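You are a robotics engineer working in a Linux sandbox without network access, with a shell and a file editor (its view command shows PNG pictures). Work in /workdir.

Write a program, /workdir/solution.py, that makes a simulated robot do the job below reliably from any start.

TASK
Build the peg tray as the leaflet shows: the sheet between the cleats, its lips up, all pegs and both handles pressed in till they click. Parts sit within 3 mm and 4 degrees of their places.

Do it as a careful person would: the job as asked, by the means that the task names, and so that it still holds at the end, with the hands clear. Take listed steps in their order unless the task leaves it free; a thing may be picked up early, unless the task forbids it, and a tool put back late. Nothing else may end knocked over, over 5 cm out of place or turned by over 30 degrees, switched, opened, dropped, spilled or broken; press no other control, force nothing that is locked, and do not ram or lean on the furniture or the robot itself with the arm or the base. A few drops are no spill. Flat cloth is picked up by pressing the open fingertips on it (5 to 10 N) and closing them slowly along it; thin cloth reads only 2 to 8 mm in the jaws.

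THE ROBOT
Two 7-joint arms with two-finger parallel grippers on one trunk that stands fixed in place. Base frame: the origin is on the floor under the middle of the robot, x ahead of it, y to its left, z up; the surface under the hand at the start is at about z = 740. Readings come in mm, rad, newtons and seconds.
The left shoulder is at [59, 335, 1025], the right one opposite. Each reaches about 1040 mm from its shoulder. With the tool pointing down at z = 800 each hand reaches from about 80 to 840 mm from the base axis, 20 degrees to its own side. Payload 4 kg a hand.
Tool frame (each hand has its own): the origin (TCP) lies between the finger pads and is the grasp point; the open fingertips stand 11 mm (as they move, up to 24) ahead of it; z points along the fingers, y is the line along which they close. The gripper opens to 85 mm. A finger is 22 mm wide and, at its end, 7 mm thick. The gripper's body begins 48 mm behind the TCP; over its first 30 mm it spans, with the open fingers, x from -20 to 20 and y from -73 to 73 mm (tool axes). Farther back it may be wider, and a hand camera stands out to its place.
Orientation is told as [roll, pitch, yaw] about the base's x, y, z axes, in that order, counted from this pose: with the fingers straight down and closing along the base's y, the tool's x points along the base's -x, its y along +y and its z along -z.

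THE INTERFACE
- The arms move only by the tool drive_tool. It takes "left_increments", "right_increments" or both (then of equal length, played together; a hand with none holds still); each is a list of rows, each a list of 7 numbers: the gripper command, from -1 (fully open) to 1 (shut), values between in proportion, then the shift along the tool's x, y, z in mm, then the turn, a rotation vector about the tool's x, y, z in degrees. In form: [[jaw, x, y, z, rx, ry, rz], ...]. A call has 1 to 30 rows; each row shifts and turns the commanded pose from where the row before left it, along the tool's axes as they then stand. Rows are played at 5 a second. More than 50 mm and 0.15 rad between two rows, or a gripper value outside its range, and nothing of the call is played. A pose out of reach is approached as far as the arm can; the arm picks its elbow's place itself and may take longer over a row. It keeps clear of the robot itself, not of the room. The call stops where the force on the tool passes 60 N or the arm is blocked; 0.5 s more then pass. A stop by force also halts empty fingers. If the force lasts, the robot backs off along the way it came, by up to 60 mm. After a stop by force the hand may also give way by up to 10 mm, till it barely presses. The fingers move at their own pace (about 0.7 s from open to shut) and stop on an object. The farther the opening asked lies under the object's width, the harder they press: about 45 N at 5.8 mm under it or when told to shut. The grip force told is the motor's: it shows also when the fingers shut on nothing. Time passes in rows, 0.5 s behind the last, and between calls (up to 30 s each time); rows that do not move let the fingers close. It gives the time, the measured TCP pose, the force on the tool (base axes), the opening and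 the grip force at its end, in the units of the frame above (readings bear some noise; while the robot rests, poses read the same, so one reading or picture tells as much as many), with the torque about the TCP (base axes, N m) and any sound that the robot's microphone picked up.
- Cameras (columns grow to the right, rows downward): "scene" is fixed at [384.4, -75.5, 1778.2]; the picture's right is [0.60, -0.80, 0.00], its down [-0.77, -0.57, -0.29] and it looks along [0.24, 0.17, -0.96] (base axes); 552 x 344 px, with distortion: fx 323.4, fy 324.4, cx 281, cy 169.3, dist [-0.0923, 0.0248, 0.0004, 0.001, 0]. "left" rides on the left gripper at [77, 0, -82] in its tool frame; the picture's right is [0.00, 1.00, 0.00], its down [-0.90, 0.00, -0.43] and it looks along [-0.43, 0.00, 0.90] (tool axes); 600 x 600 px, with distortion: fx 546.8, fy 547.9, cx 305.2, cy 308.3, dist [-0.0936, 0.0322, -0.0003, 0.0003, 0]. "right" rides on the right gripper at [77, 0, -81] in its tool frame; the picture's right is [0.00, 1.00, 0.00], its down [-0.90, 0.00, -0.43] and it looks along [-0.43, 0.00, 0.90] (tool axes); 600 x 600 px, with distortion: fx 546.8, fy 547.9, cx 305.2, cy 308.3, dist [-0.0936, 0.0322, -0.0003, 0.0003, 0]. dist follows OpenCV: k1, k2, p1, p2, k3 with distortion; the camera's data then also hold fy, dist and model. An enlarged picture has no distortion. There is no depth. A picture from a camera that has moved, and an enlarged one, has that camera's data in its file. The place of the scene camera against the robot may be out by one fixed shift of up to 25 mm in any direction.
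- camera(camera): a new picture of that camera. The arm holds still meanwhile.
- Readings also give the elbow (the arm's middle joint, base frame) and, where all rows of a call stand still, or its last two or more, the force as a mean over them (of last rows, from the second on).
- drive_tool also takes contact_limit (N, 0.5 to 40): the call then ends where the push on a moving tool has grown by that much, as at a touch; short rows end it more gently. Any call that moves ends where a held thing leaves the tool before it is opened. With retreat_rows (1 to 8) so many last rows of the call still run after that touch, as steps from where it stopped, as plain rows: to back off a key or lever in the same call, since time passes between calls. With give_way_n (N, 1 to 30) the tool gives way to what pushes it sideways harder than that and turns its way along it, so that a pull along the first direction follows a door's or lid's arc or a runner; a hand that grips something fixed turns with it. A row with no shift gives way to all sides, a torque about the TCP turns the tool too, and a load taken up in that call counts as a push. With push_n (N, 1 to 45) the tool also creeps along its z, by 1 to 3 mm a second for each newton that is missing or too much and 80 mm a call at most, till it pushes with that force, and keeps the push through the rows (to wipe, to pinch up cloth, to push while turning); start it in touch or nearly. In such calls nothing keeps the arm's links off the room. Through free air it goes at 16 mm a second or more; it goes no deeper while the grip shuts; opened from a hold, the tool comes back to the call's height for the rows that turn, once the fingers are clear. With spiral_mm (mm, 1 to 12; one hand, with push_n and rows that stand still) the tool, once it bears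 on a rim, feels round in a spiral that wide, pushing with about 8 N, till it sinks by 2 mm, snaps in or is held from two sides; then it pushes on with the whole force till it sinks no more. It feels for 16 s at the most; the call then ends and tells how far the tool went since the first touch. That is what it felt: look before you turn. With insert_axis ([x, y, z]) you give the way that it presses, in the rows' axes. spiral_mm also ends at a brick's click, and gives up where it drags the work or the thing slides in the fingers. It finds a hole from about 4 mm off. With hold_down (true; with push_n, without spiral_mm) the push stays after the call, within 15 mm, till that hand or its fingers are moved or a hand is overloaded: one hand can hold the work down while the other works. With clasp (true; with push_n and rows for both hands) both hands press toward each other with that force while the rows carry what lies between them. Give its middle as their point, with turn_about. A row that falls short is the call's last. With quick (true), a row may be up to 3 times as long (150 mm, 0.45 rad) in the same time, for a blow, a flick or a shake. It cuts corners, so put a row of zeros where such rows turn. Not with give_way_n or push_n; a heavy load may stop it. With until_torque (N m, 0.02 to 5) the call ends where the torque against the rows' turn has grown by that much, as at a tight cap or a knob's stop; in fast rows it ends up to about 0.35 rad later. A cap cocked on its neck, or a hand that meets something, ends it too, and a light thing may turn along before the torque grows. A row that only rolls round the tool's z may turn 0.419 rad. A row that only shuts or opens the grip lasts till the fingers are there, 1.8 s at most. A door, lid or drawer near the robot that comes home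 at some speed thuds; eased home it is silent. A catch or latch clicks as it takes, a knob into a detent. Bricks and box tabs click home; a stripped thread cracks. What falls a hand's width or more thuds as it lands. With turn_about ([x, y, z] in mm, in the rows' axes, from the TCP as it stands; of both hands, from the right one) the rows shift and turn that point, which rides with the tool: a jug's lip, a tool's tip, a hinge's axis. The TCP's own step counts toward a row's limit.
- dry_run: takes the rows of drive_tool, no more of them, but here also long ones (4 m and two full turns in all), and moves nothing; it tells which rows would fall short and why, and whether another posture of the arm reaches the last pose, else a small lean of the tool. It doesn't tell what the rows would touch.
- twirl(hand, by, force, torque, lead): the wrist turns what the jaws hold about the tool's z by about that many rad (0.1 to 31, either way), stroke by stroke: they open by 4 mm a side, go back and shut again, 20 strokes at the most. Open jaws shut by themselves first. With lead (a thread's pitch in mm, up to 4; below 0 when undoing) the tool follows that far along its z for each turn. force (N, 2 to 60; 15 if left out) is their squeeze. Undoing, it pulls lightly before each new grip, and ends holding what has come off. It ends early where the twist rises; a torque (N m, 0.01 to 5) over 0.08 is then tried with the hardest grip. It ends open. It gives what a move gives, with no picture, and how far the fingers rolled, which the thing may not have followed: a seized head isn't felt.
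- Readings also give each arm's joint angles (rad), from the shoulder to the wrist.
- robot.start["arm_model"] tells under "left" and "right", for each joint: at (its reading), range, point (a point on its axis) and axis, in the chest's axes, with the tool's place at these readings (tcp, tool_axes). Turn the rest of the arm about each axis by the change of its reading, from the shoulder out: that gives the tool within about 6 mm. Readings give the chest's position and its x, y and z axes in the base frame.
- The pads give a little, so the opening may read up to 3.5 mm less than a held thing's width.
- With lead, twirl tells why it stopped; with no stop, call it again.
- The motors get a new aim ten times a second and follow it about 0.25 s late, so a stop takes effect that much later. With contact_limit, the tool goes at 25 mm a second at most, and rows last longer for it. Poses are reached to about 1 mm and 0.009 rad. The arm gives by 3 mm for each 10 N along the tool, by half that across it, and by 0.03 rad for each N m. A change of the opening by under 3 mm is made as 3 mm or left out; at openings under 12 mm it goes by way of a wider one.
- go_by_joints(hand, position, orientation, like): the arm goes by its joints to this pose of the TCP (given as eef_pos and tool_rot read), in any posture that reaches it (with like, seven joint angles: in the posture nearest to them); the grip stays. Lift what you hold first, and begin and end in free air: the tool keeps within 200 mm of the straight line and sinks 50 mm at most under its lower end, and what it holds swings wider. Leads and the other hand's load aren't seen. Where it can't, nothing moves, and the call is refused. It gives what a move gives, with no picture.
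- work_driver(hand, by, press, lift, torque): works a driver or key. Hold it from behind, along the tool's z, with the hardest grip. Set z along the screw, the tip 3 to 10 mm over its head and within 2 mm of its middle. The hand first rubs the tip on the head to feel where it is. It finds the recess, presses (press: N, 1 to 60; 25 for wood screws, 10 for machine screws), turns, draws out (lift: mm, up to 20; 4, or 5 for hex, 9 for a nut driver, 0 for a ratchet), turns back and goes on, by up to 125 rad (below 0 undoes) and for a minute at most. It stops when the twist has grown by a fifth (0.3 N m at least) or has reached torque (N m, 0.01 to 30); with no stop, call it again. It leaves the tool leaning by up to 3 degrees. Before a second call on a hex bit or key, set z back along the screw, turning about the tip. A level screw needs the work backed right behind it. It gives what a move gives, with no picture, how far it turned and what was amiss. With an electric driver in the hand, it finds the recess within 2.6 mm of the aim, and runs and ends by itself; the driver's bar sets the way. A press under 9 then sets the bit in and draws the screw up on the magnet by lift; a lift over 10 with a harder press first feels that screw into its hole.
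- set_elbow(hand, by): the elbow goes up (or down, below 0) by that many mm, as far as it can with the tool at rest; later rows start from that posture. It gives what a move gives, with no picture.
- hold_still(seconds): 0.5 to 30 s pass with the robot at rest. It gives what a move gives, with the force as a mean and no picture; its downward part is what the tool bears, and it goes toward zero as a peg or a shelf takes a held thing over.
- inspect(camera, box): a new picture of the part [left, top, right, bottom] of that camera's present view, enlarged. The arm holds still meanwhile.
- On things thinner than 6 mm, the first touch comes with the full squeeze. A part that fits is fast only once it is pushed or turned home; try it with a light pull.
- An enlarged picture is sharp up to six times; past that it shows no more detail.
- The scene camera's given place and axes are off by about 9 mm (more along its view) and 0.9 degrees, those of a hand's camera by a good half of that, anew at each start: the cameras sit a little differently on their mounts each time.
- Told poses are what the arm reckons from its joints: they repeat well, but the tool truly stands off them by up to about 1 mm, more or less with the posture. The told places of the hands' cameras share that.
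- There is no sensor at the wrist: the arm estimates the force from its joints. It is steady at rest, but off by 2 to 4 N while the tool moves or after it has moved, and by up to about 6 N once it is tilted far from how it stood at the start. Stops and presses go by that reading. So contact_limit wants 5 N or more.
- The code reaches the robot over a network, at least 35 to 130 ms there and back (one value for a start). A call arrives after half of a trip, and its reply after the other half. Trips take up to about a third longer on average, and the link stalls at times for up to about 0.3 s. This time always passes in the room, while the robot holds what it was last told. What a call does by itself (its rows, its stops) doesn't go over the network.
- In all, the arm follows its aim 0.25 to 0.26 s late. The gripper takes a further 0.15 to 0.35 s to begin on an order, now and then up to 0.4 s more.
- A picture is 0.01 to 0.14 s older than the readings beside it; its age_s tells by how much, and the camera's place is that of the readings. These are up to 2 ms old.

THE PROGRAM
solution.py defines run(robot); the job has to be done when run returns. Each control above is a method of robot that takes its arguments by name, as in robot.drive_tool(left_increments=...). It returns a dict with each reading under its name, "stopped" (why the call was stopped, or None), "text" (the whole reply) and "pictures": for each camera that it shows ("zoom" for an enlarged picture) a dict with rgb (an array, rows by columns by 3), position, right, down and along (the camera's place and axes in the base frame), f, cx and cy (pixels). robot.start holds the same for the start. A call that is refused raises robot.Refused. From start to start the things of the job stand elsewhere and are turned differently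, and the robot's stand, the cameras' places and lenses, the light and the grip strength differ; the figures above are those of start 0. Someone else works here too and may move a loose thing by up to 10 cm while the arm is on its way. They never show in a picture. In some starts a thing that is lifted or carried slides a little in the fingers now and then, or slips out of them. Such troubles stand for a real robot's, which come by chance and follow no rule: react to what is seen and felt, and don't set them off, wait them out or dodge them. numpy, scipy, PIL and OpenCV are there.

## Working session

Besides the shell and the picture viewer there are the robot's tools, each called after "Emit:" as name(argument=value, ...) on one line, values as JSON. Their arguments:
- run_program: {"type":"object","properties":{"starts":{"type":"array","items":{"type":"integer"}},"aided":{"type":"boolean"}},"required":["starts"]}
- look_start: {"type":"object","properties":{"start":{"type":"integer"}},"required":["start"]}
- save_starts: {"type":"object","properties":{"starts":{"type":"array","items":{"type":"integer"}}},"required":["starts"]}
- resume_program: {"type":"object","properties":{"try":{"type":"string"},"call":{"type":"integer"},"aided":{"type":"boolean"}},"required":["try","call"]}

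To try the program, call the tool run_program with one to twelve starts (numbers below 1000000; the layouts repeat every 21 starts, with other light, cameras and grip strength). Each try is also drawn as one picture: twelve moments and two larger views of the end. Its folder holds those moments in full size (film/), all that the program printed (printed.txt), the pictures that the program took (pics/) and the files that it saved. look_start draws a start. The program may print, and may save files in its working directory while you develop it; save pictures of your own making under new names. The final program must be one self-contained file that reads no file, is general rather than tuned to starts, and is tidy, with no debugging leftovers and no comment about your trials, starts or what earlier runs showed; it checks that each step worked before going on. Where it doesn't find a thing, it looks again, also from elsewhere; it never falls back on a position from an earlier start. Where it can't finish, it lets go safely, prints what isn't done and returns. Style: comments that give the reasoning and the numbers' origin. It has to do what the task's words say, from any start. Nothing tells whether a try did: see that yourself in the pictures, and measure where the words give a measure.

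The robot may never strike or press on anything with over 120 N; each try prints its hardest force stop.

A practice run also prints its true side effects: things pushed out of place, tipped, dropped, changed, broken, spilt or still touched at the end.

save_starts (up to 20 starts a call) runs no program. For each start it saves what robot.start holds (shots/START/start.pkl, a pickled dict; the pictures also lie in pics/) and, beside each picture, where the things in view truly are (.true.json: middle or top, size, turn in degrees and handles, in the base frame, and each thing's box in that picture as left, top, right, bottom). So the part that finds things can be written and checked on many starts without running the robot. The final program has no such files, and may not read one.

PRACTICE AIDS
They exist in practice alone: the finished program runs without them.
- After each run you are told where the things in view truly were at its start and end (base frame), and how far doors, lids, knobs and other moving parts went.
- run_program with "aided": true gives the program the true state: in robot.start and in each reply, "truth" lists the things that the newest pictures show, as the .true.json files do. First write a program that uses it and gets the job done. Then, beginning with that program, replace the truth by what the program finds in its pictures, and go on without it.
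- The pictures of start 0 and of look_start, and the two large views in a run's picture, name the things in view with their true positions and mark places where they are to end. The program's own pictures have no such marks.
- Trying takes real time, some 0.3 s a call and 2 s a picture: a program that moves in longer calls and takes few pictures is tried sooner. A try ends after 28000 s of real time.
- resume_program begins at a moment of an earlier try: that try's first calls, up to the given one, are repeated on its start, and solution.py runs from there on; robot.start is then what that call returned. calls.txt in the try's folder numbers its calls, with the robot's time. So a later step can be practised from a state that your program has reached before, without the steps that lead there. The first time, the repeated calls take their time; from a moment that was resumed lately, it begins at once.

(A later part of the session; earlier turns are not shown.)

```bash
cd /workdir; cat src/7_parts.py src/9_run.py dev/dbg.py dev/mk.sh dev/sum.sh dev/t3.py
```

```text
# ---------------------------------------------------------------- pegs and handles

SLIDE_ON_TOP = np.array([9, 9, 1e-3, 1e-6, 1e-6, 0.2])


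def plan_peg(cell, peg, seat):
    """Arm, its place on the peg, and peg and seat turned to face that arm. At the least lean
    the camera looks straight down on peg and hole."""
    for lean, arm in itertools.product(CAMERA_LEAN + np.arange(0, 16, 3) * DEG, (cell.left, cell.right)):
        axes = attitude(np.pi, leaning(0, lean))
        hold = pose((2.8 + 11 * np.sin(lean)) * UP - FINGERTIP * axes[:, 2], axes)
        ends = [upright(*f[:3, 3], arm.bearing(f[:3, 3])) for f in (peg, seat)]
        if arm.reaches(*(shifted(f @ hold, 30 * UP) for f in ends)):
            return arm, hold, *ends
    raise Setback("a peg is out of reach")


def plan_handle(cell, handle, seat):
    plans = []
    for arm, half, flip in itertools.product((cell.left, cell.right), (0, np.pi), (0, np.pi)):
        turned = seat @ upright(0, 0, 0, half)
        for along, across in itertools.product(np.arange(-51, 52, 3) * DEG, np.arange(-45, 46, 3) * DEG):
            axes = turn([across, 0, 0]) @ turn([0, along, 0]) @ turn(flip * UP) @ POINTING_DOWN
            hold = pose(BAR_Z * UP - 10 * axes[:, 2], axes)
            ends = [shifted(f @ hold, 30 * UP) for f in (handle, turned)]
            # With the camera on the low side it would come near the work.
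            if axes[2, 0] > -0.45 and arm.reaches(*ends):
                cost = np.hypot(along, 1.3 * across) + 0.05 * sum(abs(arm.twist(t)) for t in ends)
                plans.append((cost, arm, hold, handle, turned))
    if not plans:
        raise Setback("a handle is out of reach")
    return min(plans, key=lambda plan: plan[0])[1:]


def pegs_in(view):
    fits = [PEG.fit([view], upright(*p[:2], PEG_STAND_Z), SLIDE_ON_TOP, 4, True)
            for p in spots(view, PEG_STAND_Z + HEAD_SIDE)]
    return [frame for frame, share in fits if share > 0.55]


def handles_in(view):
    """The two handles in their stand. Bright bars are also found on the leaflet and along
    the sheet's lips, but only the handles stand side by side, 70 mm apart."""
    for a, b in itertools.combinations(bars(view, HANDLE_STAND_Z + BAR_Z), 2):
        off = inverse(a) @ nearest_turn(b, a)
        if abs(off[0, 3]) < 14 and abs(abs(off[1, 3]) - 70) < 6 and abs(yaw_of(off)) < 7 * DEG:
            return [shifted(f, -BAR_Z * UP) for f in (a, b)]
    return []


def find_parts(cell, finder):
    """The parts in their stand, those nearest to the board first."""
    arm = cell.right
    cell.left.park()
    for point in cell.places(arm, cell.board[:3, 3] + [0, -300, 0]):
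        arm.travel(arm.viewpoint(point, 420), opening=85)
        found = [f for f in finder(arm.look()) if not cell.on_board(f)]
        if found:
            dbg("found", *found)
            return sorted(found, key=lambda f: -f[1, 3])
    raise Setback("no more parts are to be seen")


def press(arm, height, limit, rest, place):
    """Lowers the aim in steps of some 4 N till a click, that force, or a slide in the jaws.
    Under load the arm swerves, which would cock a handle and drag the board; so each step
    also leads the tool back over its place and yields to what pushes it sideways."""
    cell = arm.cell
    for _ in range(24):
        force = arm.force - rest
        if cell.latched or force[2] > limit or height() < -2.5:
            break
        aside = 0.6 * (place - arm.tool[:3, 3]) + 0.2 * force * (force[2] > 3)
        arm.drive([shifted(arm.aim, aside * [1, 1, 0] - 3 * UP)] * 3)
        LOG.append("%.1f/%.0f,%.0f,%.0f%s" % (height(), *arm.force, "*" * cell.latched))


def insert(arm, grip, seat, pin_long, entered):
    """Pushes the held part into its seat; True once its pins are at least that deep."""
    def height():
        return (arm.tool @ grip)[2, 3] - seat[2, 3]

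    cell = arm.cell
    above = shifted(seat, (pin_long + 3) * UP) @ inverse(grip)
    arm.go(shifted(above, 12 * UP), step=20, grip=grip)
    arm.settle(above, grip=grip)
    LOG.clear(); arm.look(); held_truth(arm, grip)
    rest, cell.latched = arm.force, False
    press(arm, height, 8, rest, above[:3, 3])
    if height() > pin_long - entered:
        arm.drive([arm.aim] * 2, push_n=12, spiral_mm=4, insert_axis=(-UP @ arm.tool[:3, :3]).tolist())
        show(arm, "SPIRAL")
        above = arm.tool
    inside = height() < pin_long - entered
    if inside:
        press(arm, height, 24, rest, above[:3, 3])
    dbg("pressed", cell.latched, " ".join(LOG), "at", inverse(seat) @ arm.tool @ grip)
    arm.relax()
    return inside


def tamp(cell, top, bar=None):
    """Presses a part home with the shut fingertips; top is where its highest point is to end.
    The tips' lowest edge lies level, and across a bar, so that the push is straight down."""
    plans = []
    for arm, lean, aside, twist in itertools.product(
            (cell.left, cell.right), np.arange(10, 51, 4) * DEG, np.arange(-45, 46, 15) * DEG, (-1, 1)):
        heading = arm.bearing(top) + aside
        axes = attitude(heading + twist * np.pi / 2, leaning(heading, lean))
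        tool = pose(top - axes @ [0, -7 * np.sign(axes[2, 1]), FINGERTIP], axes)
        if arm.reaches(shifted(tool, 30 * UP)) and (bar is None or abs(axes[:, 0] @ bar) < np.cos(30 * DEG)):
            plans.append((lean + 0.1 * abs(aside), arm, tool))
    if not plans:
        raise Setback("the part is out of reach")
    _, arm, tool = min(plans, key=lambda plan: plan[0])

    def height():
        return arm.tool[2, 3] - tool[2, 3]

    cell.other(arm).park()
    arm.travel(shifted(tool, 40 * UP), opening=0)
    arm.settle(shifted(tool, 14 * UP))
    LOG.clear()
    rest, cell.latched = arm.force, False
    press(arm, height, 30, rest, tool[:3, 3])
    # A part that was home already can't click again, but it bears the whole push down there.
    home = cell.latched or (abs(height()) < 1.8 and (arm.force - rest)[2] > 30)
    dbg("TAMPED", arm.name, tool, home, cell.latched, " ".join(LOG))
    cell.latched = home
    arm.relax()
    arm.go(shifted(arm.aim, 30 * UP), step=15)
    if not cell.latched:
        raise Setback("it didn't click")


def held_peg(view, grip):
    """The peg's pose in the tool. The jaws centre it between them; the picture tells the rest."""
    held, share = PEG.fit([view], view.tool @ grip, np.array([3, 1e-3, 1e-3, 1e-6, 1e-6, 1e-6]), 3, True)
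    dbg("held", inverse(view.tool @ grip) @ held, share)
    return inverse(view.tool) @ held if share > 0.4 else grip


def place_peg(cell, hole):
    cell.pegs = cell.pegs or find_parts(cell, pegs_in)
    view = cell.find_board(cell.left)
    seat = cell.board @ upright(*PEG_HOLES[hole][:2], SHEET_THICK)
    px = rim(view, seat, np.zeros(3), SHEET_HOLE_R, 3)
    askew = np.zeros(3) if px is None else view.at_height(px, seat[2, 3]) - seat[:3, 3]
    arm, hold, peg, seat = plan_peg(cell, cell.pegs.pop(0), seat)
    dbg("PEG", hole, arm.name, "board", cell.board, "askew", askew)
    cell.other(arm).park()
    arm.travel(nudged(peg @ hold, [0, 0, -70, 0, 0, 0]), z=TABLE_Z + 110, opening=35)
    peg, share = PEG.fit([arm.look()], peg, SLIDE_ON_TOP * [1, 1, 1, 1, 1, 0], 5, True)
    if share < 0.55:
        raise Setback("the peg isn't where it was")
    arm.go(shifted(peg @ hold, 25 * UP), step=20)
    arm.settle(peg @ hold)
    arm.grasp(2 * HEAD_R)
    grip = inverse(arm.tool) @ peg
    grip[1, 3] = 0
    arm.go(shifted(arm.aim, 20 * UP), step=6)
    grip = held_peg(arm.look(), grip)
    held_truth(arm, grip)
    arm.travel(nudged(seat @ inverse(grip), [0, 0, -70, 0, 0, 0]), z=TABLE_Z + 110, step=30)
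    view = arm.look()
    held_peg(view, grip)
    px = rim(view, seat, np.zeros(3), SHEET_HOLE_R, 6)
    if px is None:
        raise Setback("the hole isn't where it was")
    moved = view.at_height(px, seat[2, 3]) - 0.7 * askew - seat[:3, 3]
    dbg("hole", moved, arm.opening)
    if not insert(arm, grip, shifted(seat, moved), STEM_LONG, 3.5):
        raise Setback("the peg didn't find its hole")
    cell.filled.add(hole)
    arm.release(5)
    arm.go(shifted(arm.aim, 40 * UP), step=20)


def fit_peg(cell, hole):
    cell.latched = False
    if hole not in cell.filled:
        place_peg(cell, hole)
    if not cell.latched:
        cell.find_board(cell.left)
        tamp(cell, apply(cell.board, PEG_HOLES[hole] + (SHEET_THICK + HEAD_TOP) * UP))


def past_the_handle(arm, frame, grip):
    """The nearest tool pose over frame from which the camera sees both holes there,
    past the fingers and the held handle. Its pins pass 10 mm over the other handle."""
    holes = apply(frame, PIN_HOLES.holes)
    rings = (holes[:, None] + 11 * circle(12)).reshape(-1, 3)
    wire = np.concatenate([np.linspace((-LEG_X, 0, BAR_Z), (LEG_X, 0, BAR_Z), 40)]
                          + [np.linspace((x, 0, -PIN_LONG), (x, 0, BAR_Z), 20) for x in (-LEG_X, LEG_X)])
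    for offset in sorted(grid(range(-90, 91, 10), range(-60, 61, 10), 70), key=np.linalg.norm):
        held = frame @ pose(offset)
        view = arm.foresee(held @ inverse(grip))
        if arm.stretch(view.tool) < ARM_REACH + 8 and view.shows(rings).all():
            apart = np.linalg.norm(view.pixel(apply(held, wire))[:, None] - view.pixel(holes), axis=-1)
            if apart.min() > 22 * view.scale(frame[:3, 3]):
                return view.tool
    raise Setback("the handle's holes can't be brought into sight")


def handle_seat(cell, end):
    return cell.board @ upright(end * HANDLE_HOLES[-1, 0], 0, 0, np.pi / 2)


def place_handle(cell, end):
    cell.handles = cell.handles or find_parts(cell, handles_in)
    cell.find_board(cell.left)
    arm, hold, handle, seat = plan_handle(cell, cell.handles[0], handle_seat(cell, end))
    dbg("HANDLE", end, arm.name, hold, handle, seat)
    cell.other(arm).park()
    arm.travel(arm.viewpoint(handle[:3, 3], 260), opening=85)
    handle, share = HANDLE.fit([arm.look()], handle, SLIDE_ON_TOP, 7, True)
    arm.travel(shifted(handle @ hold, 40 * UP), opening=26)
    arm.settle(handle @ hold)
    arm.grasp(2 * BAR_R)
    cell.handles.pop(0)
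    gripped = arm.tool
    grip = inverse(gripped) @ handle
    arm.go(shifted(arm.aim, 18 * UP), step=5)
    arm.go(shifted(arm.aim, 52 * UP), step=15)
    arm.go(past_the_handle(arm, handle, grip), step=20)
    socket = PIN_HOLES.measure(arm.look(), handle, 4, FLAT + [0, 0, 0.5, 0, 0, 0])[0]
    dbg("handle", handle, share, "socket", socket, arm.opening)
    if socket is not None:
        grip = inverse(gripped) @ socket
    held_truth(arm, grip)
    arm.go(past_the_handle(arm, seat, grip), step=25, grip=grip)
    found = PIN_HOLES.measure(arm.look(), seat, 5, FLAT + [0, 0, 0.5, 0, 0, 0])[0]
    dbg("seat", seat, "found", found, arm.opening)
    if found is None:
        raise Setback("the handle's holes aren't where they were")
    if not insert(arm, grip, found, PIN_LONG, 7):
        raise Setback("the handle didn't find its holes")
    cell.filled.add(("handle", end))
    arm.release()
    arm.go(shifted(arm.aim, 40 * UP), step=20)


def fit_handle(cell, end):
    cell.latched = False
    if ("handle", end) not in cell.filled:
        place_handle(cell, end)
    if not cell.latched:
        cell.find_board(cell.left)
        seat = handle_seat(cell, end)
        tamp(cell, apply(seat, (BAR_Z + BAR_R) * UP), seat[:3, 0])


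def persist(cell, name, tries, step, *arguments):
    """Does a step, and begins it again after a setback; False where it can't be done."""
    for _ in range(tries):
        try:
            step(cell, *arguments)
            return True
        except (Setback, cell.robot.Refused) as why:
            print(f"{name}: {why}")
            dbg("SETBACK", name, why, cell.robot.n); cell.robot.camera(camera="scene"); cell.left.look(); cell.right.look()
            cell.let_go()
    return False


def run(robot):
    robot = Spy(robot)
    cell = Cell(robot)
    ok = persist(cell, "right camera", 3, Cell.calibrate, cell.right) and persist(cell, "left camera", 3, Cell.calibrate, cell.left)
    import pickle; c=cell; pickle.dump((c.board,c.left.mount,c.right.mount,c.left.mount_error,c.right.mount_error),open('state.pkl','wb'))
    cell.sheet_place = cell.board[:3, 3] + [20, 350, 0]
    ok = ok and persist(cell, "sheet", 5, lay_sheet)
    for hole in range(6):
        ok = ok and persist(cell, "peg", 2, fit_peg, hole)
    far = 1 if (cell.board[:3, 3] - SHOULDER["right"]) @ cell.board[:3, 0] > 0 else -1
    for end in (far, -far):
        ok = ok and persist(cell, "handle", 2, fit_handle, end)
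    cell.left.park()
    cell.right.park()
    dbg("DONE", ok, cell.reply["time_s"])
np.set_printoptions(precision=2,suppress=True,linewidth=200)
def dbg(*a):
    def f(x):
        if isinstance(x,np.ndarray) and x.shape==(4,4): return '<%s y%.1f t%.1f>'%(np.round(x[:3,3],1),yaw_of(x)/DEG,min(tilt_of(x),np.pi-tilt_of(x))/DEG)
        if isinstance(x,float): return '%.2f'%x
        return str(x)
    print(*map(f,a),file=open('log.txt','a'))
def show(arm,t=''):
    r=arm.cell.reply
    dbg('  ',t,arm.name[0],r['time_s'],arm.tool,'aim-err',arm.tool[:3,3]-arm.aim[:3,3],'F',arm.reading('contact_force'),'o',arm.opening,[l[:400] for l in r['text'].split('\n') if not l.startswith(('left_','right_','chest','time_s')) and 'joints allow' not in l] or '')
def truth(cell,name):
    print('   truth',[(t['centre'],t['yaw'],t['tilt'],t['foot_top_z']) for t in cell.reply.get('truth',[]) if name in t['name']])


def held_truth(arm,grip):
    p=arm.tool@grip; T=arm.cell.robot.last_truth
    T=[t for t in T if ('peg' in t['name'] or 'handle' in t['name']) and np.linalg.norm(np.array(t['centre'])-p[:3,3])<45]
    for t in T[:]:
        c=apply(p,[0,0,3.5 if 'peg' in t['name'] else 19]); d=(np.array(t['centre'])-c)
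        if np.linalg.norm(d)<25: dbg('   true-believed',d@p[:3,:3],'tilt',t['tilt'],'yaw',t['yaw'],yaw_of(p)/DEG, 'SLID' if t['tilt']>2 or np.linalg.norm(d)>2.2 else '')

class Spy:
    def __init__(s,r): s.__dict__.update(r=r,n=0,last_truth=[],known={})
    def __setattr__(s,k,v): setattr(s.r,k,v)
    def __getattr__(s,k):
        f=getattr(s.r,k)
        if not callable(f) or isinstance(f,type): return f
        def g(**a):
            r=f(**a); s.__dict__['n']+=1
            for l in r['text'].split('\n'):
                if ('heard' in l and l!='heard: snap') or l.startswith('stopped') and 'contact_limit' not in a: dbg('      NOTE [%d %s %s]'%(s.n,k,r.get('time_s')),l[:300])
            if k=='camera':
                s.__dict__['last_truth']=r.get('truth',[])
                for t in s.last_truth:
                    if 'peg' in t['name'] or 'handle' in t['name']: continue
                    o=s.known.get(t['name']); c=np.array(t['centre']); s.known[t['name']]=c
                    if o is not None and np.linalg.norm(c-o)>6 and ('sheet' not in t['name'] or c[2]<752): dbg('      MOVED [%d]'%s.n,t['name'],o,c,t['yaw'])
            return r
        return g
LOG=[]
#!/bin/bash
# usage: mk.sh [experiment.py]
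cd /workdir; cat src/[1-8]*.py dev/dbg.py ${1:-src/9_run.py} > solution.py; python3 -m py_compile solution.py
#!/bin/bash
# usage: sum.sh RUN [extra pattern]
cd /workdir; for d in $(ls -d runs/$1_start* | sort -t t -k3 -n); do echo "== $d"; grep -E "SETBACK|NOTE|MOVED|SLID|SPIRAL|TAMPED|UNSEEN|DONE|pressed False|SHORT|STOPPED${2:+|$2}" $d/log.txt | cut -c1-${W:-260}; done
exec(open('dev/lib.py').read())
import re
def views(run,start):
    d=run_dir((run,start)); st=pickle.load(open(d+'/state.pkl','rb')); out=[]
    for f in pics((run,start)):
        h=f.split('_')[-1]
        if h not in('left','right'): continue
        k=int(h=='right'); p=json.load(open(f+'.json')); t=told_frame(p)@inverse(st[1+k])
        out.append((f,h,t,st[3+k]))
    return out
def load(f,t,e,o):
    p=json.load(open(f+'.json')); p['rgb']=cv2.imread(f+'.png')[...,::-1].copy(); return View(p,e,t,o)
if __name__=='__main__':
  for s in (4,6,11,12,13,15,16,17):
    V=views(21,s); res=[]
    for i,(f,h,t,e) in enumerate(V):
        if abs(t[2,3]-(758+28.7+20))<2.2 and t[1,3]<20 and 20<180-tilt_of(t)/DEG<45:   # just lifted
            yaw,lean=yaw_and_lean(t[:3,:3]); L=np.linalg.norm(lean)
            axes = attitude(np.pi, leaning(0, L)); hold = pose((2.8 + 11 * np.sin(L)) * UP - FINGERTIP * axes[:, 2], axes)
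            grip=inverse(hold); row=[]
            for f2,h2,t2,e2 in V[i:i+3]:
                v=load(f2,t2,e2,25.5); g=v.tool@grip
                a,sh=PEG.fit([v],g,np.array([5,1,5,1e-6,1e-6,1e-6]),3,True); d=(inverse(g)@a)[:3,3]
                row.append('%5.1f %5.1f %5.1f (%.2f)'%(*d,sh))
            print(s,os.path.basename(f),' | '.join(row))
```

```bash
cd /workdir; sed -i 's/press(arm, height, 30, rest, tool\[:3, 3\])/press(arm, height, 38, rest, tool[:3, 3])/; s/(arm.force - rest)\[2\] > 30)/(arm.force - rest)[2] > 38)/' src/7_parts.py; dev/mk.sh; grep -n "38" src/7_parts.py; cat dev/lib.py; nproc
```

```text
127:    press(arm, height, 38, rest, tool[:3, 3])
129:    home = cell.latched or (abs(height()) < 1.8 and (arm.force - rest)[2] > 38)
import pickle,json,time,sys,glob,os
for _f in sorted(glob.glob('/workdir/src/[1-8]*.py')): exec(compile(open(_f).read(),_f,'exec'))
np.set_printoptions(precision=2,suppress=True,linewidth=200)
def tool(s,h): return pose(s[h+'_eef_pos'],Rotation.from_euler('xyz',s[h+'_tool_rot']).as_matrix()@POINTING_DOWN)
def ld(n,h=None,corr=np.zeros(6)):
    p,s,_=pickle.load(open(f'/workdir/runs/{n}.pkl','rb')); return View(p,corr,tool(s,h) if h else None,s[h+'_opening'] if h else 85)
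def draw(v,items,im=None):
    im=v.rgb.astype(np.uint8).copy() if im is None else im
    for S,f,sunk in items:
        p,n=S.outline(v,f,sunk)
        for q in v.pixel(apply(f,p)): cv2.circle(im,(int(round(q[0]*16)),int(round(q[1]*16))),14,(255,0,0),-1,cv2.LINE_AA,4)
    return im
def save(ims,cols=3,name='/tmp/a.png'):
    ims=list(ims)
    while len(ims)%cols: ims.append(0*ims[0])
    cv2.imwrite(name,np.vstack([np.hstack(ims[k:k+cols]) for k in range(0,len(ims),cols)])[...,::-1])
def fmt(f): return '%s yaw %.1f tilt %.1f'%(f[:3,3],yaw_of(f)/DEG,tilt_of(f)/DEG)
def run_dir(n): return sorted(glob.glob('/workdir/runs/%03d_*'%n if isinstance(n,int) else '/workdir/runs/%03d_start%d'%n))[0]
def pics(n,h=''): return sorted(f[:-4] for f in glob.glob(run_dir(n)+'/pics/*%s*.png'%h))
def lp(f,corr=np.zeros(6),opening=85):
    p=json.load(open(f+'.json')); p['rgb']=cv2.imread(f+'.png')[...,::-1].copy()
    h=f.split('_')[-1]; t=None
    if h in('left','right'):
        m=pose([77,0,-81.5],np.array([[0,1,0],[-.9026,0,-.4305],[-.4305,0,.9026]]).T); t=told_frame(p)@inverse(m)
    return View(p,corr,t,opening)
def sheetpics(fs,cols=4,size=400):
    ims=[]
    for f in fs:
        im=cv2.resize(cv2.imread(f+'.png')[...,::-1],(size,size),interpolation=cv2.INTER_AREA).copy(); cv2.putText(im,os.path.basename(f),(5,20),0,.6,(255,0,255),2); ims.append(im)
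    save(ims,cols)
2
```

Emit:
run_program(starts=[21,22,23,24,25,26,27,28,29,30,31,32], aided=true)

```text
start 21: the program ran to its end; ended at 505 s after 336 calls; force stops 0; side effects: none; picture: runs/022_start21/film.png
truly, at the start (base frame, mm): tray board middle [682.0, 187.0, 750.0], turned -110.0 degrees; facing sheet middle [685.0, 534.0, 749.0], turned 174.0 degrees; locating peg middle [555.0, -52.0, 761.0], turned -90.0 degrees; locating peg middle [555.0, -100.0, 761.0], turned -90.0 degrees; locating peg middle [555.0, -148.0, 761.0], turned -90.0 degrees; locating peg middle [605.0, -52.0, 761.0], turned -90.0 degrees; locating peg middle [605.0, -100.0, 761.0], turned -90.0 degrees; locating peg middle [605.0, -148.0, 761.0], turned -90.0 degrees; carrying handle middle [740.0, -65.0, 775.0], turned -90.0 degrees; carrying handle middle [740.0, -135.0, 775.0], turned -90.0 degrees
truly, at the end (base frame, mm): tray board middle [682.0, 188.0, 750.0], turned -110.0 degrees; facing sheet middle [683.0, 187.0, 765.0], turned -111.0 degrees; locating peg middle [601.0, 111.0, 762.0], turned -74.0 degrees; locating peg middle [636.0, 205.0, 762.0], turned -61.0 degrees; locating peg middle [671.0, 298.0, 762.0], turned -49.0 degrees; locating peg middle [694.0, 77.0, 762.0], turned -76.0 degrees; locating peg middle [728.0, 171.0, 762.0], turned -65.0 degrees; locating peg middle [763.0, 265.0, 762.0], turned -54.0 degrees; carrying handle middle [737.0, 335.0, 775.0], turned -110.0 degrees; carrying handle middle [628.0, 40.0, 775.0], turned -110.0 degrees

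start 22: the program ran to its end; ended at 581 s after 385 calls; force stops 0; side effects: none; picture: runs/022_start22/film.png
truly, at the start (base frame, mm): tray board middle [651.0, 194.0, 750.0], turned -82.0 degrees; facing sheet middle [670.0, 601.0, 749.0], turned 67.0 degrees; locating peg middle [555.0, -52.0, 761.0], turned -90.0 degrees; locating peg middle [555.0, -100.0, 761.0], turned -90.0 degrees; locating peg middle [555.0, -148.0, 761.0], turned -90.0 degrees; locating peg middle [605.0, -52.0, 761.0], turned -90.0 degrees; locating peg middle [605.0, -100.0, 761.0], turned -90.0 degrees; locating peg middle [605.0, -148.0, 761.0], turned -90.0 degrees; carrying handle middle [740.0, -65.0, 775.0], turned -90.0 degrees; carrying handle middle [740.0, -135.0, 775.0], turned -90.0 degrees
truly, at the end (base frame, mm): tray board middle [646.0, 212.0, 750.0], turned -82.0 degrees; facing sheet middle [645.0, 213.0, 765.0], turned -82.0 degrees; locating peg middle [708.0, 120.0, 762.0], turned -72.0 degrees; locating peg middle [694.0, 219.0, 762.0], turned -61.0 degrees; locating peg middle [681.0, 318.0, 762.0], turned -49.0 degrees; locating peg middle [611.0, 107.0, 762.0], turned -79.0 degrees; locating peg middle [597.0, 206.0, 762.0], turned -67.0 degrees; locating peg middle [584.0, 305.0, 762.0], turned -54.0 degrees; carrying handle middle [625.0, 368.0, 775.0], turned -82.0 degrees; carrying handle middle [670.0, 35.0, 758.0], turned 93.0 degrees
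handle: it didn't click
handle: it didn't click

start 23: the program ran to its end; ended at 258 s after 165 calls; force stops 0; side effects: none; picture: runs/022_start23/film.png
truly, at the start (base frame, mm): tray board middle [705.0, 181.0, 750.0], turned 1.0 degrees; facing sheet middle [738.0, 419.0, 749.0], turned -179.0 degrees; locating peg middle [555.0, -102.0, 761.0], turned -90.0 degrees; locating peg middle [555.0, -150.0, 761.0], turned -90.0 degrees; locating peg middle [555.0, -198.0, 761.0], turned -90.0 degrees; locating peg middle [605.0, -102.0, 761.0], turned -90.0 degrees; locating peg middle [605.0, -150.0, 761.0], turned -90.0 degrees; locating peg middle [605.0, -198.0, 761.0], turned -90.0 degrees; carrying handle middle [740.0, -115.0, 775.0], turned -90.0 degrees; carrying handle middle [740.0, -185.0, 775.0], turned -90.0 degrees
truly, at the end (base frame, mm): tray board middle [705.0, 182.0, 750.0], turned 1.0 degrees; facing sheet middle [705.0, 181.0, 765.0], turned -179.0 degrees; locating peg middle [604.0, 229.0, 762.0], turned -59.0 degrees; locating peg middle [641.0, -105.0, 753.0], turned -124.0 degrees; locating peg middle [555.0, -198.0, 761.0], turned -90.0 degrees; locating peg middle [606.0, 131.0, 762.0], turned -72.0 degrees; locating peg middle [606.0, -150.0, 761.0], turned -105.0 degrees; locating peg middle [605.0, -198.0, 761.0], turned -90.0 degrees; carrying handle middle [740.0, -115.0, 775.0], turned -90.0 degrees; carrying handle middle [740.0, -185.0, 775.0], turned -90.0 degrees
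peg: the left arm was stopped: stopped in row 5 (left hand): the held thing left the tool; the commanded pose is now the measured one
peg: the left arm was stopped: stopped in row 11 (left hand): the held thing left the tool; the commanded pose is now the measured one

start 24: the program ran to its end; ended at 485 s after 308 calls; force stops 0; side effects: none; picture: runs/022_start24/film.png
truly, at the start (base frame, mm): tray board middle [693.0, 244.0, 750.0], turned 170.0 degrees; facing sheet middle [705.0, 599.0, 749.0], turned -128.0 degrees; locating peg middle [555.0, -52.0, 761.0], turned -90.0 degrees; locating peg middle [555.0, -100.0, 761.0], turned -90.0 degrees; locating peg middle [555.0, -148.0, 761.0], turned -90.0 degrees; locating peg middle [605.0, -52.0, 761.0], turned -90.0 degrees; locating peg middle [605.0, -100.0, 761.0], turned -90.0 degrees; locating peg middle [605.0, -148.0, 761.0], turned -90.0 degrees; carrying handle middle [740.0, -65.0, 775.0], turned -90.0 degrees; carrying handle middle [740.0, -135.0, 775.0], turned -90.0 degrees
truly, at the end (base frame, mm): tray board middle [694.0, 244.0, 750.0], turned 171.0 degrees; facing sheet middle [694.0, 244.0, 765.0], turned 171.0 degrees; locating peg middle [785.0, 179.0, 762.0], turned -64.0 degrees; locating peg middle [702.0, 292.0, 761.0], turned -52.0 degrees; locating peg middle [595.0, 122.0, 753.0], turned -5.0 degrees; locating peg middle [801.0, 276.0, 762.0], turned -57.0 degrees; locating peg middle [603.0, 309.0, 762.0], turned -44.0 degrees; locating peg middle [686.0, 195.0, 762.0], turned -61.0 degrees; carrying handle middle [740.0, -65.0, 775.0], turned -90.0 degrees; carrying handle middle [740.0, -135.0, 775.0], turned -90.0 degrees
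peg: the left arm was stopped: stopped in row 4 (left hand): the held thing left the tool; the commanded pose is now the measured one
peg: the left arm was stopped: stopped in row 11 (left hand): the held thing left the tool; the commanded pose is now the measured one
peg: the peg isn't where it was
peg: the peg isn't where it was

start 25: the program ran to its end; ended at 497 s after 330 calls; force stops 0; side effects: none; picture: runs/022_start25/film.png
truly, at the start (base frame, mm): tray board middle [669.0, 129.0, 750.0], turned -99.0 degrees; facing sheet middle [792.0, 478.0, 749.0], turned -1.0 degrees; locating peg middle [555.0, -102.0, 761.0], turned -90.0 degrees; locating peg middle [555.0, -150.0, 761.0], turned -90.0 degrees; locating peg middle [555.0, -198.0, 761.0], turned -90.0 degrees; locating peg middle [605.0, -102.0, 761.0], turned -90.0 degrees; locating peg middle [605.0, -150.0, 761.0], turned -90.0 degrees; locating peg middle [605.0, -198.0, 761.0], turned -90.0 degrees; carrying handle middle [740.0, -115.0, 775.0], turned -90.0 degrees; carrying handle middle [740.0, -185.0, 775.0], turned -90.0 degrees
truly, at the end (base frame, mm): tray board middle [670.0, 130.0, 750.0], turned -99.0 degrees; facing sheet middle [670.0, 130.0, 765.0], turned 80.0 degrees; locating peg middle [701.0, 23.0, 761.0], turned -74.0 degrees; locating peg middle [717.0, 122.0, 762.0], turned -63.0 degrees; locating peg middle [734.0, 220.0, 762.0], turned -53.0 degrees; locating peg middle [675.0, 36.0, 774.0], turned -77.0 degrees; locating peg middle [605.0, 39.0, 762.0], turned -77.0 degrees; locating peg middle [621.0, 138.0, 762.0], turned -65.0 degrees; carrying handle middle [740.0, -115.0, 775.0], turned -90.0 degrees; carrying handle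 middle [740.0, -185.0, 775.0], turned -90.0 degrees
peg: the hole isn't where it was
peg: the peg isn't where it was
peg: the peg isn't where it was

start 26: the program ran to its end; ended at 523 s after 345 calls; force stops 0; side effects: none; picture: runs/022_start26/film.png
truly, at the start (base frame, mm): tray board middle [671.0, 146.0, 750.0], turned -2.0 degrees; facing sheet middle [744.0, 428.0, 749.0], turned -3.0 degrees; locating peg middle [555.0, -152.0, 761.0], turned -90.0 degrees; locating peg middle [555.0, -200.0, 761.0], turned -90.0 degrees; locating peg middle [555.0, -248.0, 761.0], turned -90.0 degrees; locating peg middle [605.0, -152.0, 761.0], turned -90.0 degrees; locating peg middle [605.0, -200.0, 761.0], turned -90.0 degrees; locating peg middle [605.0, -248.0, 761.0], turned -90.0 degrees; carrying handle middle [740.0, -165.0, 775.0], turned -90.0 degrees; carrying handle middle [740.0, -235.0, 775.0], turned -90.0 degrees
truly, at the end (base frame, mm): tray board middle [672.0, 145.0, 750.0], turned -1.0 degrees; facing sheet middle [672.0, 145.0, 765.0], turned -1.0 degrees; locating peg middle [573.0, 196.0, 762.0], turned -60.0 degrees; locating peg middle [673.0, 194.0, 762.0], turned -56.0 degrees; locating peg middle [771.0, 94.0, 762.0], turned -60.0 degrees; locating peg middle [571.0, 98.0, 762.0], turned -73.0 degrees; locating peg middle [671.0, 96.0, 762.0], turned -66.0 degrees; locating peg middle [773.0, 192.0, 762.0], turned -54.0 degrees; carrying handle middle [829.0, 141.0, 775.0], turned -1.0 degrees; carrying handle middle [515.0, 149.0, 775.0], turned -1.0 degrees

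start 27: the program ran to its end; ended at 339 s after 226 calls; force stops 0; side effects: none; picture: runs/022_start27/film.png
truly, at the start (base frame, mm): tray board middle [679.0, 174.0, 750.0], turned 145.0 degrees; facing sheet middle [732.0, 572.0, 749.0], turned -170.0 degrees; locating peg middle [555.0, -52.0, 761.0], turned -90.0 degrees; locating peg middle [555.0, -100.0, 761.0], turned -90.0 degrees; locating peg middle [555.0, -148.0, 761.0], turned -90.0 degrees; locating peg middle [605.0, -52.0, 761.0], turned -90.0 degrees; locating peg middle [605.0, -100.0, 761.0], turned -90.0 degrees; locating peg middle [605.0, -148.0, 761.0], turned -90.0 degrees; carrying handle middle [740.0, -65.0, 775.0], turned -90.0 degrees; carrying handle middle [740.0, -135.0, 775.0], turned -90.0 degrees
truly, at the end (base frame, mm): tray board middle [679.0, 174.0, 750.0], turned 145.0 degrees; facing sheet middle [680.0, 173.0, 765.0], turned 145.0 degrees; locating peg middle [791.0, 156.0, 768.0], turned -69.0 degrees; locating peg middle [555.0, -100.0, 761.0], turned -90.0 degrees; locating peg middle [555.0, -148.0, 761.0], turned -90.0 degrees; locating peg middle [605.0, -52.0, 761.0], turned -90.0 degrees; locating peg middle [605.0, -100.0, 761.0], turned -90.0 degrees; locating peg middle [605.0, -148.0, 761.0], turned -90.0 degrees; carrying handle middle [740.0, -65.0, 775.0], turned -90.0 degrees; carrying handle middle [740.0, -135.0, 775.0], turned -90.0 degrees
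sheet: the left arm was stopped: stopped in row 6 (left hand): the held thing left the tool; the commanded pose is now the measured one
sheet: the left arm was stopped: stopped in row 6 (left hand): the held thing left the tool; the commanded pose is now the measured one
peg: it didn't click
peg: it didn't click

start 28: the program ran to its end; ended at 600 s after 400 calls; force stops 0; side effects: none; picture: runs/022_start28/film.png
truly, at the start (base frame, mm): tray board middle [698.0, 247.0, 750.0], turned -18.0 degrees; facing sheet middle [727.0, 528.0, 749.0], turned 173.0 degrees; locating peg middle [555.0, -2.0, 761.0], turned -90.0 degrees; locating peg middle [555.0, -50.0, 761.0], turned -90.0 degrees; locating peg middle [555.0, -98.0, 761.0], turned -90.0 degrees; locating peg middle [605.0, -2.0, 761.0], turned -90.0 degrees; locating peg middle [605.0, -50.0, 761.0], turned -90.0 degrees; locating peg middle [605.0, -98.0, 761.0], turned -90.0 degrees; carrying handle middle [740.0, -15.0, 775.0], turned -90.0 degrees; carrying handle middle [740.0, -85.0, 775.0], turned -90.0 degrees
truly, at the end (base frame, mm): tray board middle [699.0, 246.0, 750.0], turned -18.0 degrees; facing sheet middle [699.0, 246.0, 765.0], turned 162.0 degrees; locating peg middle [809.0, 262.0, 762.0], turned -61.0 degrees; locating peg middle [714.0, 293.0, 762.0], turned -55.0 degrees; locating peg middle [618.0, 323.0, 761.0], turned -50.0 degrees; locating peg middle [779.0, 169.0, 762.0], turned -71.0 degrees; locating peg middle [684.0, 200.0, 761.0], turned -66.0 degrees; locating peg middle [589.0, 230.0, 762.0], turned -62.0 degrees; carrying handle middle [848.0, 198.0, 775.0], turned -18.0 degrees; carrying handle middle [525.0, 306.0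, 755.0], turned -18.0 degrees
sheet: the left arm was stopped: stopped in row 8 (left hand): the held thing left the tool; the commanded pose is now the measured one
handle: it didn't click
handle: it didn't click

start 29: the program ran to its end; ended at 511 s after 350 calls; force stops 0; side effects: none; picture: runs/022_start29/film.png
truly, at the start (base frame, mm): tray board middle [738.0, 173.0, 750.0], turned -22.0 degrees; facing sheet middle [758.0, 534.0, 749.0], turned -41.0 degrees; locating peg middle [605.0, -102.0, 761.0], turned -90.0 degrees; locating peg middle [605.0, -150.0, 761.0], turned -90.0 degrees; locating peg middle [605.0, -198.0, 761.0], turned -90.0 degrees; locating peg middle [655.0, -102.0, 761.0], turned -90.0 degrees; locating peg middle [655.0, -150.0, 761.0], turned -90.0 degrees; locating peg middle [655.0, -198.0, 761.0], turned -90.0 degrees; carrying handle middle [790.0, -115.0, 775.0], turned -90.0 degrees; carrying handle middle [790.0, -185.0, 775.0], turned -90.0 degrees
truly, at the end (base frame, mm): tray board middle [739.0, 173.0, 750.0], turned -22.0 degrees; facing sheet middle [738.0, 173.0, 765.0], turned -22.0 degrees; locating peg middle [850.0, 181.0, 761.0], turned -62.0 degrees; locating peg middle [757.0, 218.0, 761.0], turned -57.0 degrees; locating peg middle [664.0, 256.0, 761.0], turned -52.0 degrees; locating peg middle [813.0, 90.0, 762.0], turned -70.0 degrees; locating peg middle [721.0, 128.0, 762.0], turned -68.0 degrees; locating peg middle [628.0, 165.0, 761.0], turned -65.0 degrees; carrying handle middle [885.0, 114.0, 775.0], turned -22.0 degrees; carrying handle middle [593.0, 232.0, 775.0], turned -22.0 degrees

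start 30: the program ran to its end; ended at 445 s after 309 calls; force stops 0; side effects: pt peg0 on the floor; picture: runs/022_start30/film.png
truly, at the start (base frame, mm): tray board middle [639.0, 195.0, 750.0], turned -81.0 degrees; facing sheet middle [694.0, 549.0, 749.0], turned 9.0 degrees; locating peg middle [555.0, -52.0, 761.0], turned -90.0 degrees; locating peg middle [555.0, -100.0, 761.0], turned -90.0 degrees; locating peg middle [555.0, -148.0, 761.0], turned -90.0 degrees; locating peg middle [605.0, -52.0, 761.0], turned -90.0 degrees; locating peg middle [605.0, -100.0, 761.0], turned -90.0 degrees; locating peg middle [605.0, -148.0, 761.0], turned -90.0 degrees; carrying handle middle [740.0, -65.0, 775.0], turned -90.0 degrees; carrying handle middle [740.0, -135.0, 775.0], turned -90.0 degrees
truly, at the end (base frame, mm): tray board middle [638.0, 196.0, 750.0], turned -80.0 degrees; facing sheet middle [638.0, 196.0, 765.0], turned 100.0 degrees; locating peg middle [607.0, 89.0, 762.0], turned -85.0 degrees; locating peg middle [590.0, 188.0, 761.0], turned -61.0 degrees; locating peg middle [703.0, 105.0, 762.0], turned -74.0 degrees; locating peg middle [686.0, 204.0, 761.0], turned -63.0 degrees; locating peg middle [670.0, 303.0, 762.0], turned -51.0 degrees; carrying handle middle [740.0, -65.0, 775.0], turned -90.0 degrees; carrying handle middle [740.0, -135.0, 775.0], turned -90.0 degrees
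peg: the left arm was stopped: stopped in row 5 (left hand): the held thing left the tool; the commanded pose is now the measured one
peg: no more parts are to be seen
peg: no more parts are to be seen

start 31: the program ran to its end; ended at 494 s after 334 calls; force stops 0; side effects: none; picture: runs/022_start31/film.png
truly, at the start (base frame, mm): tray board middle [682.0, 126.0, 750.0], turned 10.0 degrees; facing sheet middle [687.0, 440.0, 749.0], turned 16.0 degrees; locating peg middle [555.0, -102.0, 761.0], turned -90.0 degrees; locating peg middle [555.0, -150.0, 761.0], turned -90.0 degrees; locating peg middle [555.0, -198.0, 761.0], turned -90.0 degrees; locating peg middle [605.0, -102.0, 761.0], turned -90.0 degrees; locating peg middle [605.0, -150.0, 761.0], turned -90.0 degrees; locating peg middle [605.0, -198.0, 761.0], turned -90.0 degrees; carrying handle middle [740.0, -115.0, 775.0], turned -90.0 degrees; carrying handle middle [740.0, -185.0, 775.0], turned -90.0 degrees
truly, at the end (base frame, mm): tray board middle [682.0, 126.0, 750.0], turned 9.0 degrees; facing sheet middle [683.0, 126.0, 765.0], turned 10.0 degrees; locating peg middle [591.0, 61.0, 761.0], turned -75.0 degrees; locating peg middle [690.0, 78.0, 762.0], turned -68.0 degrees; locating peg middle [788.0, 94.0, 762.0], turned -62.0 degrees; locating peg middle [575.0, 158.0, 762.0], turned -70.0 degrees; locating peg middle [674.0, 174.0, 762.0], turned -63.0 degrees; locating peg middle [772.0, 191.0, 762.0], turned -57.0 degrees; carrying handle middle [837.0, 152.0, 775.0], turned -171.0 degrees; carrying handle middle [527.0, 100.0, 775.0], turned 9.0 degrees

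start 32: the program ran to its end; ended at 542 s after 366 calls; force stops 0; side effects: none; picture: runs/022_start32/film.png
truly, at the start (base frame, mm): tray board middle [743.0, 156.0, 750.0], turned 15.0 degrees; facing sheet middle [771.0, 458.0, 749.0], turned 21.0 degrees; locating peg middle [605.0, -102.0, 761.0], turned -90.0 degrees; locating peg middle [605.0, -150.0, 761.0], turned -90.0 degrees; locating peg middle [605.0, -198.0, 761.0], turned -90.0 degrees; locating peg middle [655.0, -102.0, 761.0], turned -90.0 degrees; locating peg middle [655.0, -150.0, 761.0], turned -90.0 degrees; locating peg middle [655.0, -198.0, 761.0], turned -90.0 degrees; carrying handle middle [790.0, -115.0, 775.0], turned -90.0 degrees; carrying handle middle [790.0, -185.0, 775.0], turned -90.0 degrees
truly, at the end (base frame, mm): tray board middle [744.0, 156.0, 750.0], turned 15.0 degrees; facing sheet middle [744.0, 156.0, 765.0], turned 15.0 degrees; locating peg middle [635.0, 178.0, 762.0], turned -67.0 degrees; locating peg middle [731.0, 203.0, 762.0], turned -59.0 degrees; locating peg middle [828.0, 229.0, 762.0], turned -54.0 degrees; locating peg middle [660.0, 83.0, 762.0], turned -76.0 degrees; locating peg middle [756.0, 108.0, 762.0], turned -66.0 degrees; locating peg middle [853.0, 134.0, 761.0], turned -63.0 degrees; carrying handle middle [895.0, 196.0, 775.0], turned 15.0 degrees; carrying handle middle [592.0, 116.0, 775.0], turned 15.0 degrees
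```

```bash
cd /workdir; W=300 dev/sum.sh 022
```

```text
== runs/022_start21
DONE True 504.80
== runs/022_start22
   true-believed [1.49 5.17 1.3 ] tilt 10 yaw -90.00 -0.31 SLID
   true-believed [1.79 4.95 1.72] tilt 10 yaw -82.00 7.88 SLID
   SPIRAL r 511.00 <[669.   36.3 813.5] y8.1 t4.7> aim-err [0. 0. 0.] F [1.1, -4.9, 10.2] o 9.60 ['the right tool went since the first touch: [-5.2, 0.1, -7.4]']
pressed False 10.7/0,1,-0 9.9/-1,-0,3 9.9/-0,-1,6 9.9/-2,-2,10 2.1/-2,-5,13 0.5/-0,-6,15 -9.9/1,-3,7 at <[-6.4  0.3 -9.9] y-0.1 t0.3>
      MOVED [343] tray board [651. 193. 750.] [646. 212. 750.] -82.00
TAMPED left <[668.7  55.2 829.1] y65.3 t10.0> False False 10.3/-1,2,1 7.4/-1,1,1 4.4/-2,0,2 1.7/-1,-0,1 -1.3/-1,1,1 -4.7/-1,1,-0
SETBACK handle it didn't click 355
TAMPED left <[668.2  55.2 829.1] y65.3 t10.0> False False 10.7/-0,1,1 7.4/-1,1,0 4.6/-0,1,1 1.5/-2,1,0 -1.2/-1,1,2 -4.1/-0,0,1
SETBACK handle it didn't click 378
DONE False 580.80
== runs/022_start23
      NOTE [137 drive_tool 225.3] stopped in row 5 (left hand): the held thing left the tool; the commanded pose is now the measured one
   STOPPED l 225.30 <[ 600.1 -127.3  850.6] y-40.2 t25.4> aim-err [0. 0. 0.] F [0.2, 0.8, -0.3] o 0.00 ['stopped in row 5 (left hand): the held thing left the tool; the commanded pose is now the measured one']
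SETBACK peg the left arm was stopped: stopped in row 5 (left hand): the held thing left the tool; the commanded pose is now the measured one 137
      NOTE [158 drive_tool 251.0] heard: thud
      NOTE [158 drive_tool 251.0] stopped in row 11 (left hand): the held thing left the tool; the commanded pose is now the measured one
   STOPPED l 251.00 <[620.9  35.6 850. ] y-27.4 t24.7> aim-err [0. 0. 0.] F [0.7, -0.5, -0.4] o 0.00 ['heard: thud', 'stopped in row 11 (left hand): the held thing left the tool; the commanded pose is now the measured one']
SETBACK peg the left arm was stopped: stopped in row 11 (left hand): the held thing left the tool; the commanded pose is now the measured one 158
DONE False 258.20
== runs/022_start24
      NOTE [141 drive_tool 243.5] stopped in row 4 (left hand): the held thing left the tool; the commanded pose is now the measured one
   STOPPED l 243.50 <[597.9 -87.  849.8] y-38.1 t25.6> aim-err [0. 0. 0.] F [-1.2, -0.4, 0.3] o 0.00 ['stopped in row 4 (left hand): the held thing left the tool; the commanded pose is now the measured one']
SETBACK peg the left arm was stopped: stopped in row 4 (left hand): the held thing left the tool; the commanded pose is now the measured one 141
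      NOTE [224 drive_tool 357.0] stopped in row 11 (left hand): the held thing left the tool; the commanded pose is now the measured one
   STOPPED l 357.00 <[553.7  57.8 850.8] y-25.9 t24.3> aim-err [0. 0. 0.] F [-0.9, 0.0, 0.3] o 0.00 ['stopped in row 11 (left hand): the held thing left the tool; the commanded pose is now the measured one']
SETBACK peg the left arm was stopped: stopped in row 11 (left hand): the held thing left the tool; the commanded pose is now the measured one 224
SETBACK peg the peg isn't where it was 281
SETBACK peg the peg isn't where it was 302
DONE False 485.00
== runs/022_start25
SETBACK peg the hole isn't where it was 79
SETBACK peg the peg isn't where it was 285
SETBACK peg the peg isn't where it was 324
DONE False 496.70
== runs/022_start26
   true-believed [ 2.67 -0.16  0.86] tilt 1 yaw -59.00 -18.77 SLID
DONE True 523.20
== runs/022_start27
      NOTE [45 drive_tool 88.7] stopped in row 6 (left hand): the held thing left the tool; the commanded pose is now the measured one
   STOPPED l 88.70 <[628.3 627.  823.8] y10.0 t10.1> aim-err [0. 0. 0.] F [1.2, 0.0, -0.1] o 0.00 ['stopped in row 6 (left hand): the held thing left the tool; the commanded pose is now the measured one']
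SETBACK sheet the left arm was stopped: stopped in row 6 (left hand): the held thing left the tool; the commanded pose is now the measured one 45
      MOVED [46] facing sheet [732. 572. 749.] [688. 553. 749.] -170.00
      NOTE [68 drive_tool 117.7] stopped in row 6 (left hand): the held thing left the tool; the commanded pose is now the measured one
   STOPPED l 117.70 <[672.8 645.2 812.9] y9.8 t0.3> aim-err [0. 0. 0.] F [0.2, -1.1, -1.8] o 0.00 ['stopped in row 6 (left hand): the held thing left the tool; the commanded pose is now the measured one']
SETBACK sheet the left arm was stopped: stopped in row 6 (left hand): the held thing left the tool; the commanded pose is now the measured one 68
pressed False 12.9/-0,-0,-0 10.5/-1,-0,2 10.5/-4,0,5 8.7/-2,-0,5 6.6/-3,2,6 6.5/-4,2,8 6.6/-6,3,12 6.5/-5,2,14 6.4/-4,3,16 6.5/-4,3,20 6.4/-6,3,23 6.3/-6,3,26 at <[1.5 0.3 6.3] y-0.2 t1.8>
      NOTE [170 drive_tool 268.8] stopped in row 3 (left hand): the arm was blocked (hand on something outside); the commanded pose is now the measured one
TAMPED left <[792.9 155.4 802.4] y76.3 t10.0> False False 10.6/0,0,-0 7.5/0,-1,1 6.3/1,0,2 6.3/-2,1,6 6.2/-2,1,9 6.1/-2,2,12 5.9/-2,2,14 5.8/-3,2,17 5.8/-2,2,20 5.7/-2,2,23 5.6/-2,3,26 5.5/-0,2,28 5.4/-2,3,32 5.4/-1,2,34 6.2/-4,1,3 6.1/-3,1,5 6.1/-3,2,8 6.0/-2,1,10 5.9/-2,2,14 5.8/-1,1,15 5.7/0,0,17
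SETBACK peg it didn't click 181
      NOTE [208 drive_tool 317.8] stopped in row 3 (left hand): the arm was blocked (hand on something outside); the commanded pose is now the measured one
TAMPED left <[792.8 155.4 802.4] y76.2 t10.0> False False 10.7/1,0,-1 7.6/1,-0,1 6.4/-0,-2,3 6.4/-2,-1,6 6.3/-2,-0,9 6.2/-2,0,11 6.1/-2,1,14 6.1/-2,0,16 5.7/-3,1,20 5.6/0,0,21 5.5/-2,1,25 5.4/-1,0,29 5.3/-1,0,32 5.2/-0,-0,33 5.9/-2,-1,4 5.9/-2,-1,7 5.8/-0,-1,10 5.8/-1,-1,13 5.7/-1,-1,14 5.6/1,-0,17 
SETBACK peg it didn't click 219
DONE False 339.40
== runs/022_start28
      NOTE [45 drive_tool 90.2] stopped in row 8 (left hand): the held thing left the tool; the commanded pose is now the measured one
   STOPPED l 90.20 <[632.7 675.3 822.8] y-7.6 t10.0> aim-err [0. 0. 0.] F [-2.0, -1.4, 2.9] o 0.00 ['stopped in row 8 (left hand): the held thing left the tool; the commanded pose is now the measured one']
SETBACK sheet the left arm was stopped: stopped in row 8 (left hand): the held thing left the tool; the commanded pose is now the measured one 45
      MOVED [46] facing sheet [727. 528. 749.] [661. 564. 749.] 173.00
   true-believed [0.94 5.11 0.6 ] tilt 9 yaw -90.00 -0.13 SLID
   true-believed [0.46 5.25 1.  ] tilt 9 yaw -18.00 72.23 SLID
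      NOTE [350 drive_tool 527.6] stopped in row 2 (right hand): it sank and bears again, or is held from two sides; the commanded pose is now the measured one
   SPIRAL r 527.60 <[546.  289.4 803.2] y72.4 t22.2> aim-err [0. 0. 0.] F [1.5, 0.5, 0.0] o 9.60 ['the right tool went since the first touch: [-2.1, -2.4, -16.3]', 'stopped in row 2 (right hand): it sank and bears again, or is held from two sides; the commanded pose is now the measured one']
pressed False 11.7/1,-1,-1 10.0/1,-1,2 10.0/2,0,4 9.9/1,-2,8 at <[ 0.9  0.5 -5.7] y-0.9 t3.9>
TAMPED left <[551.  295.4 829.1] y115.2 t10.0> False False 10.5/-1,-1,3 7.6/0,1,4 4.7/0,1,3 1.7/-1,-1,4 -1.0/-2,-0,4 -3.9/-2,-1,5
SETBACK handle it didn't click 370
TAMPED left <[550.5 295.8 829.1] y115.3 t10.0> False False 10.8/0,0,3 7.8/0,-1,3 4.9/-0,-0,3 1.7/-1,0,3 -1.0/-1,-0,2 -4.1/-0,-0,3
SETBACK handle it didn't click 393
DONE False 600.00
== runs/022_start29
   true-believed [0.11 0.01 0.4 ] tilt 3 yaw -89.00 -39.13 SLID
DONE True 510.80
== runs/022_start30
      NOTE [74 drive_tool 151.5] stopped in row 5 (left hand): the held thing left the tool; the commanded pose is now the measured one
   STOPPED l 151.50 <[567.8 -15.3 848.9] y-34.6 t25.4> aim-err [0. 0. 0.] F [1.3, -1.2, -1.7] o 0.00 ['stopped in row 5 (left hand): the held thing left the tool; the commanded pose is now the measured one']
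SETBACK peg the left arm was stopped: stopped in row 5 (left hand): the held thing left the tool; the commanded pose is now the measured one 74
      NOTE [78 drive_tool 153.1] heard: thud
SETBACK peg no more parts are to be seen 272
SETBACK peg no more parts are to be seen 303
DONE False 445.30
== runs/022_start31
   true-believed [-0.51  0.17  0.38] tilt 3 yaw -70.00 -19.05 SLID
DONE True 494.30
== runs/022_start32
      NOTE [156 drive_tool 245.9] stopped in row 2 (left hand): it sank and bears again, or is held from two sides; the commanded pose is now the measured one
   SPIRAL l 245.90 <[744.4 111.7 790.8] y-18.0 t26.8> aim-err [0. 0. 0.] F [0.3, -2.2, 2.2] o 25.20 ['the left tool went since the first touch: [-2.1, -0.3, -6.0]', 'stopped in row 2 (left hand): it sank and bears again, or is held from two sides; the commanded pose is now the measured one']
      NOTE [307 drive_tool 450.6] heard: pop
TAMPED left <[888.9 201.9 828.6] y65.8 t30.0> True True 10.7/-0,-1,2 8.4/0,-1,1 4.4/1,-0,2 1.6/-0,-1,1 0.2/-0,-1,4 0.2/-0,-1,7 0.0/-1,-1,8 -0.2/-1,0,10 -0.3/-1,-0,12 -1.2/-1,1,14*
DONE True 541.90
```

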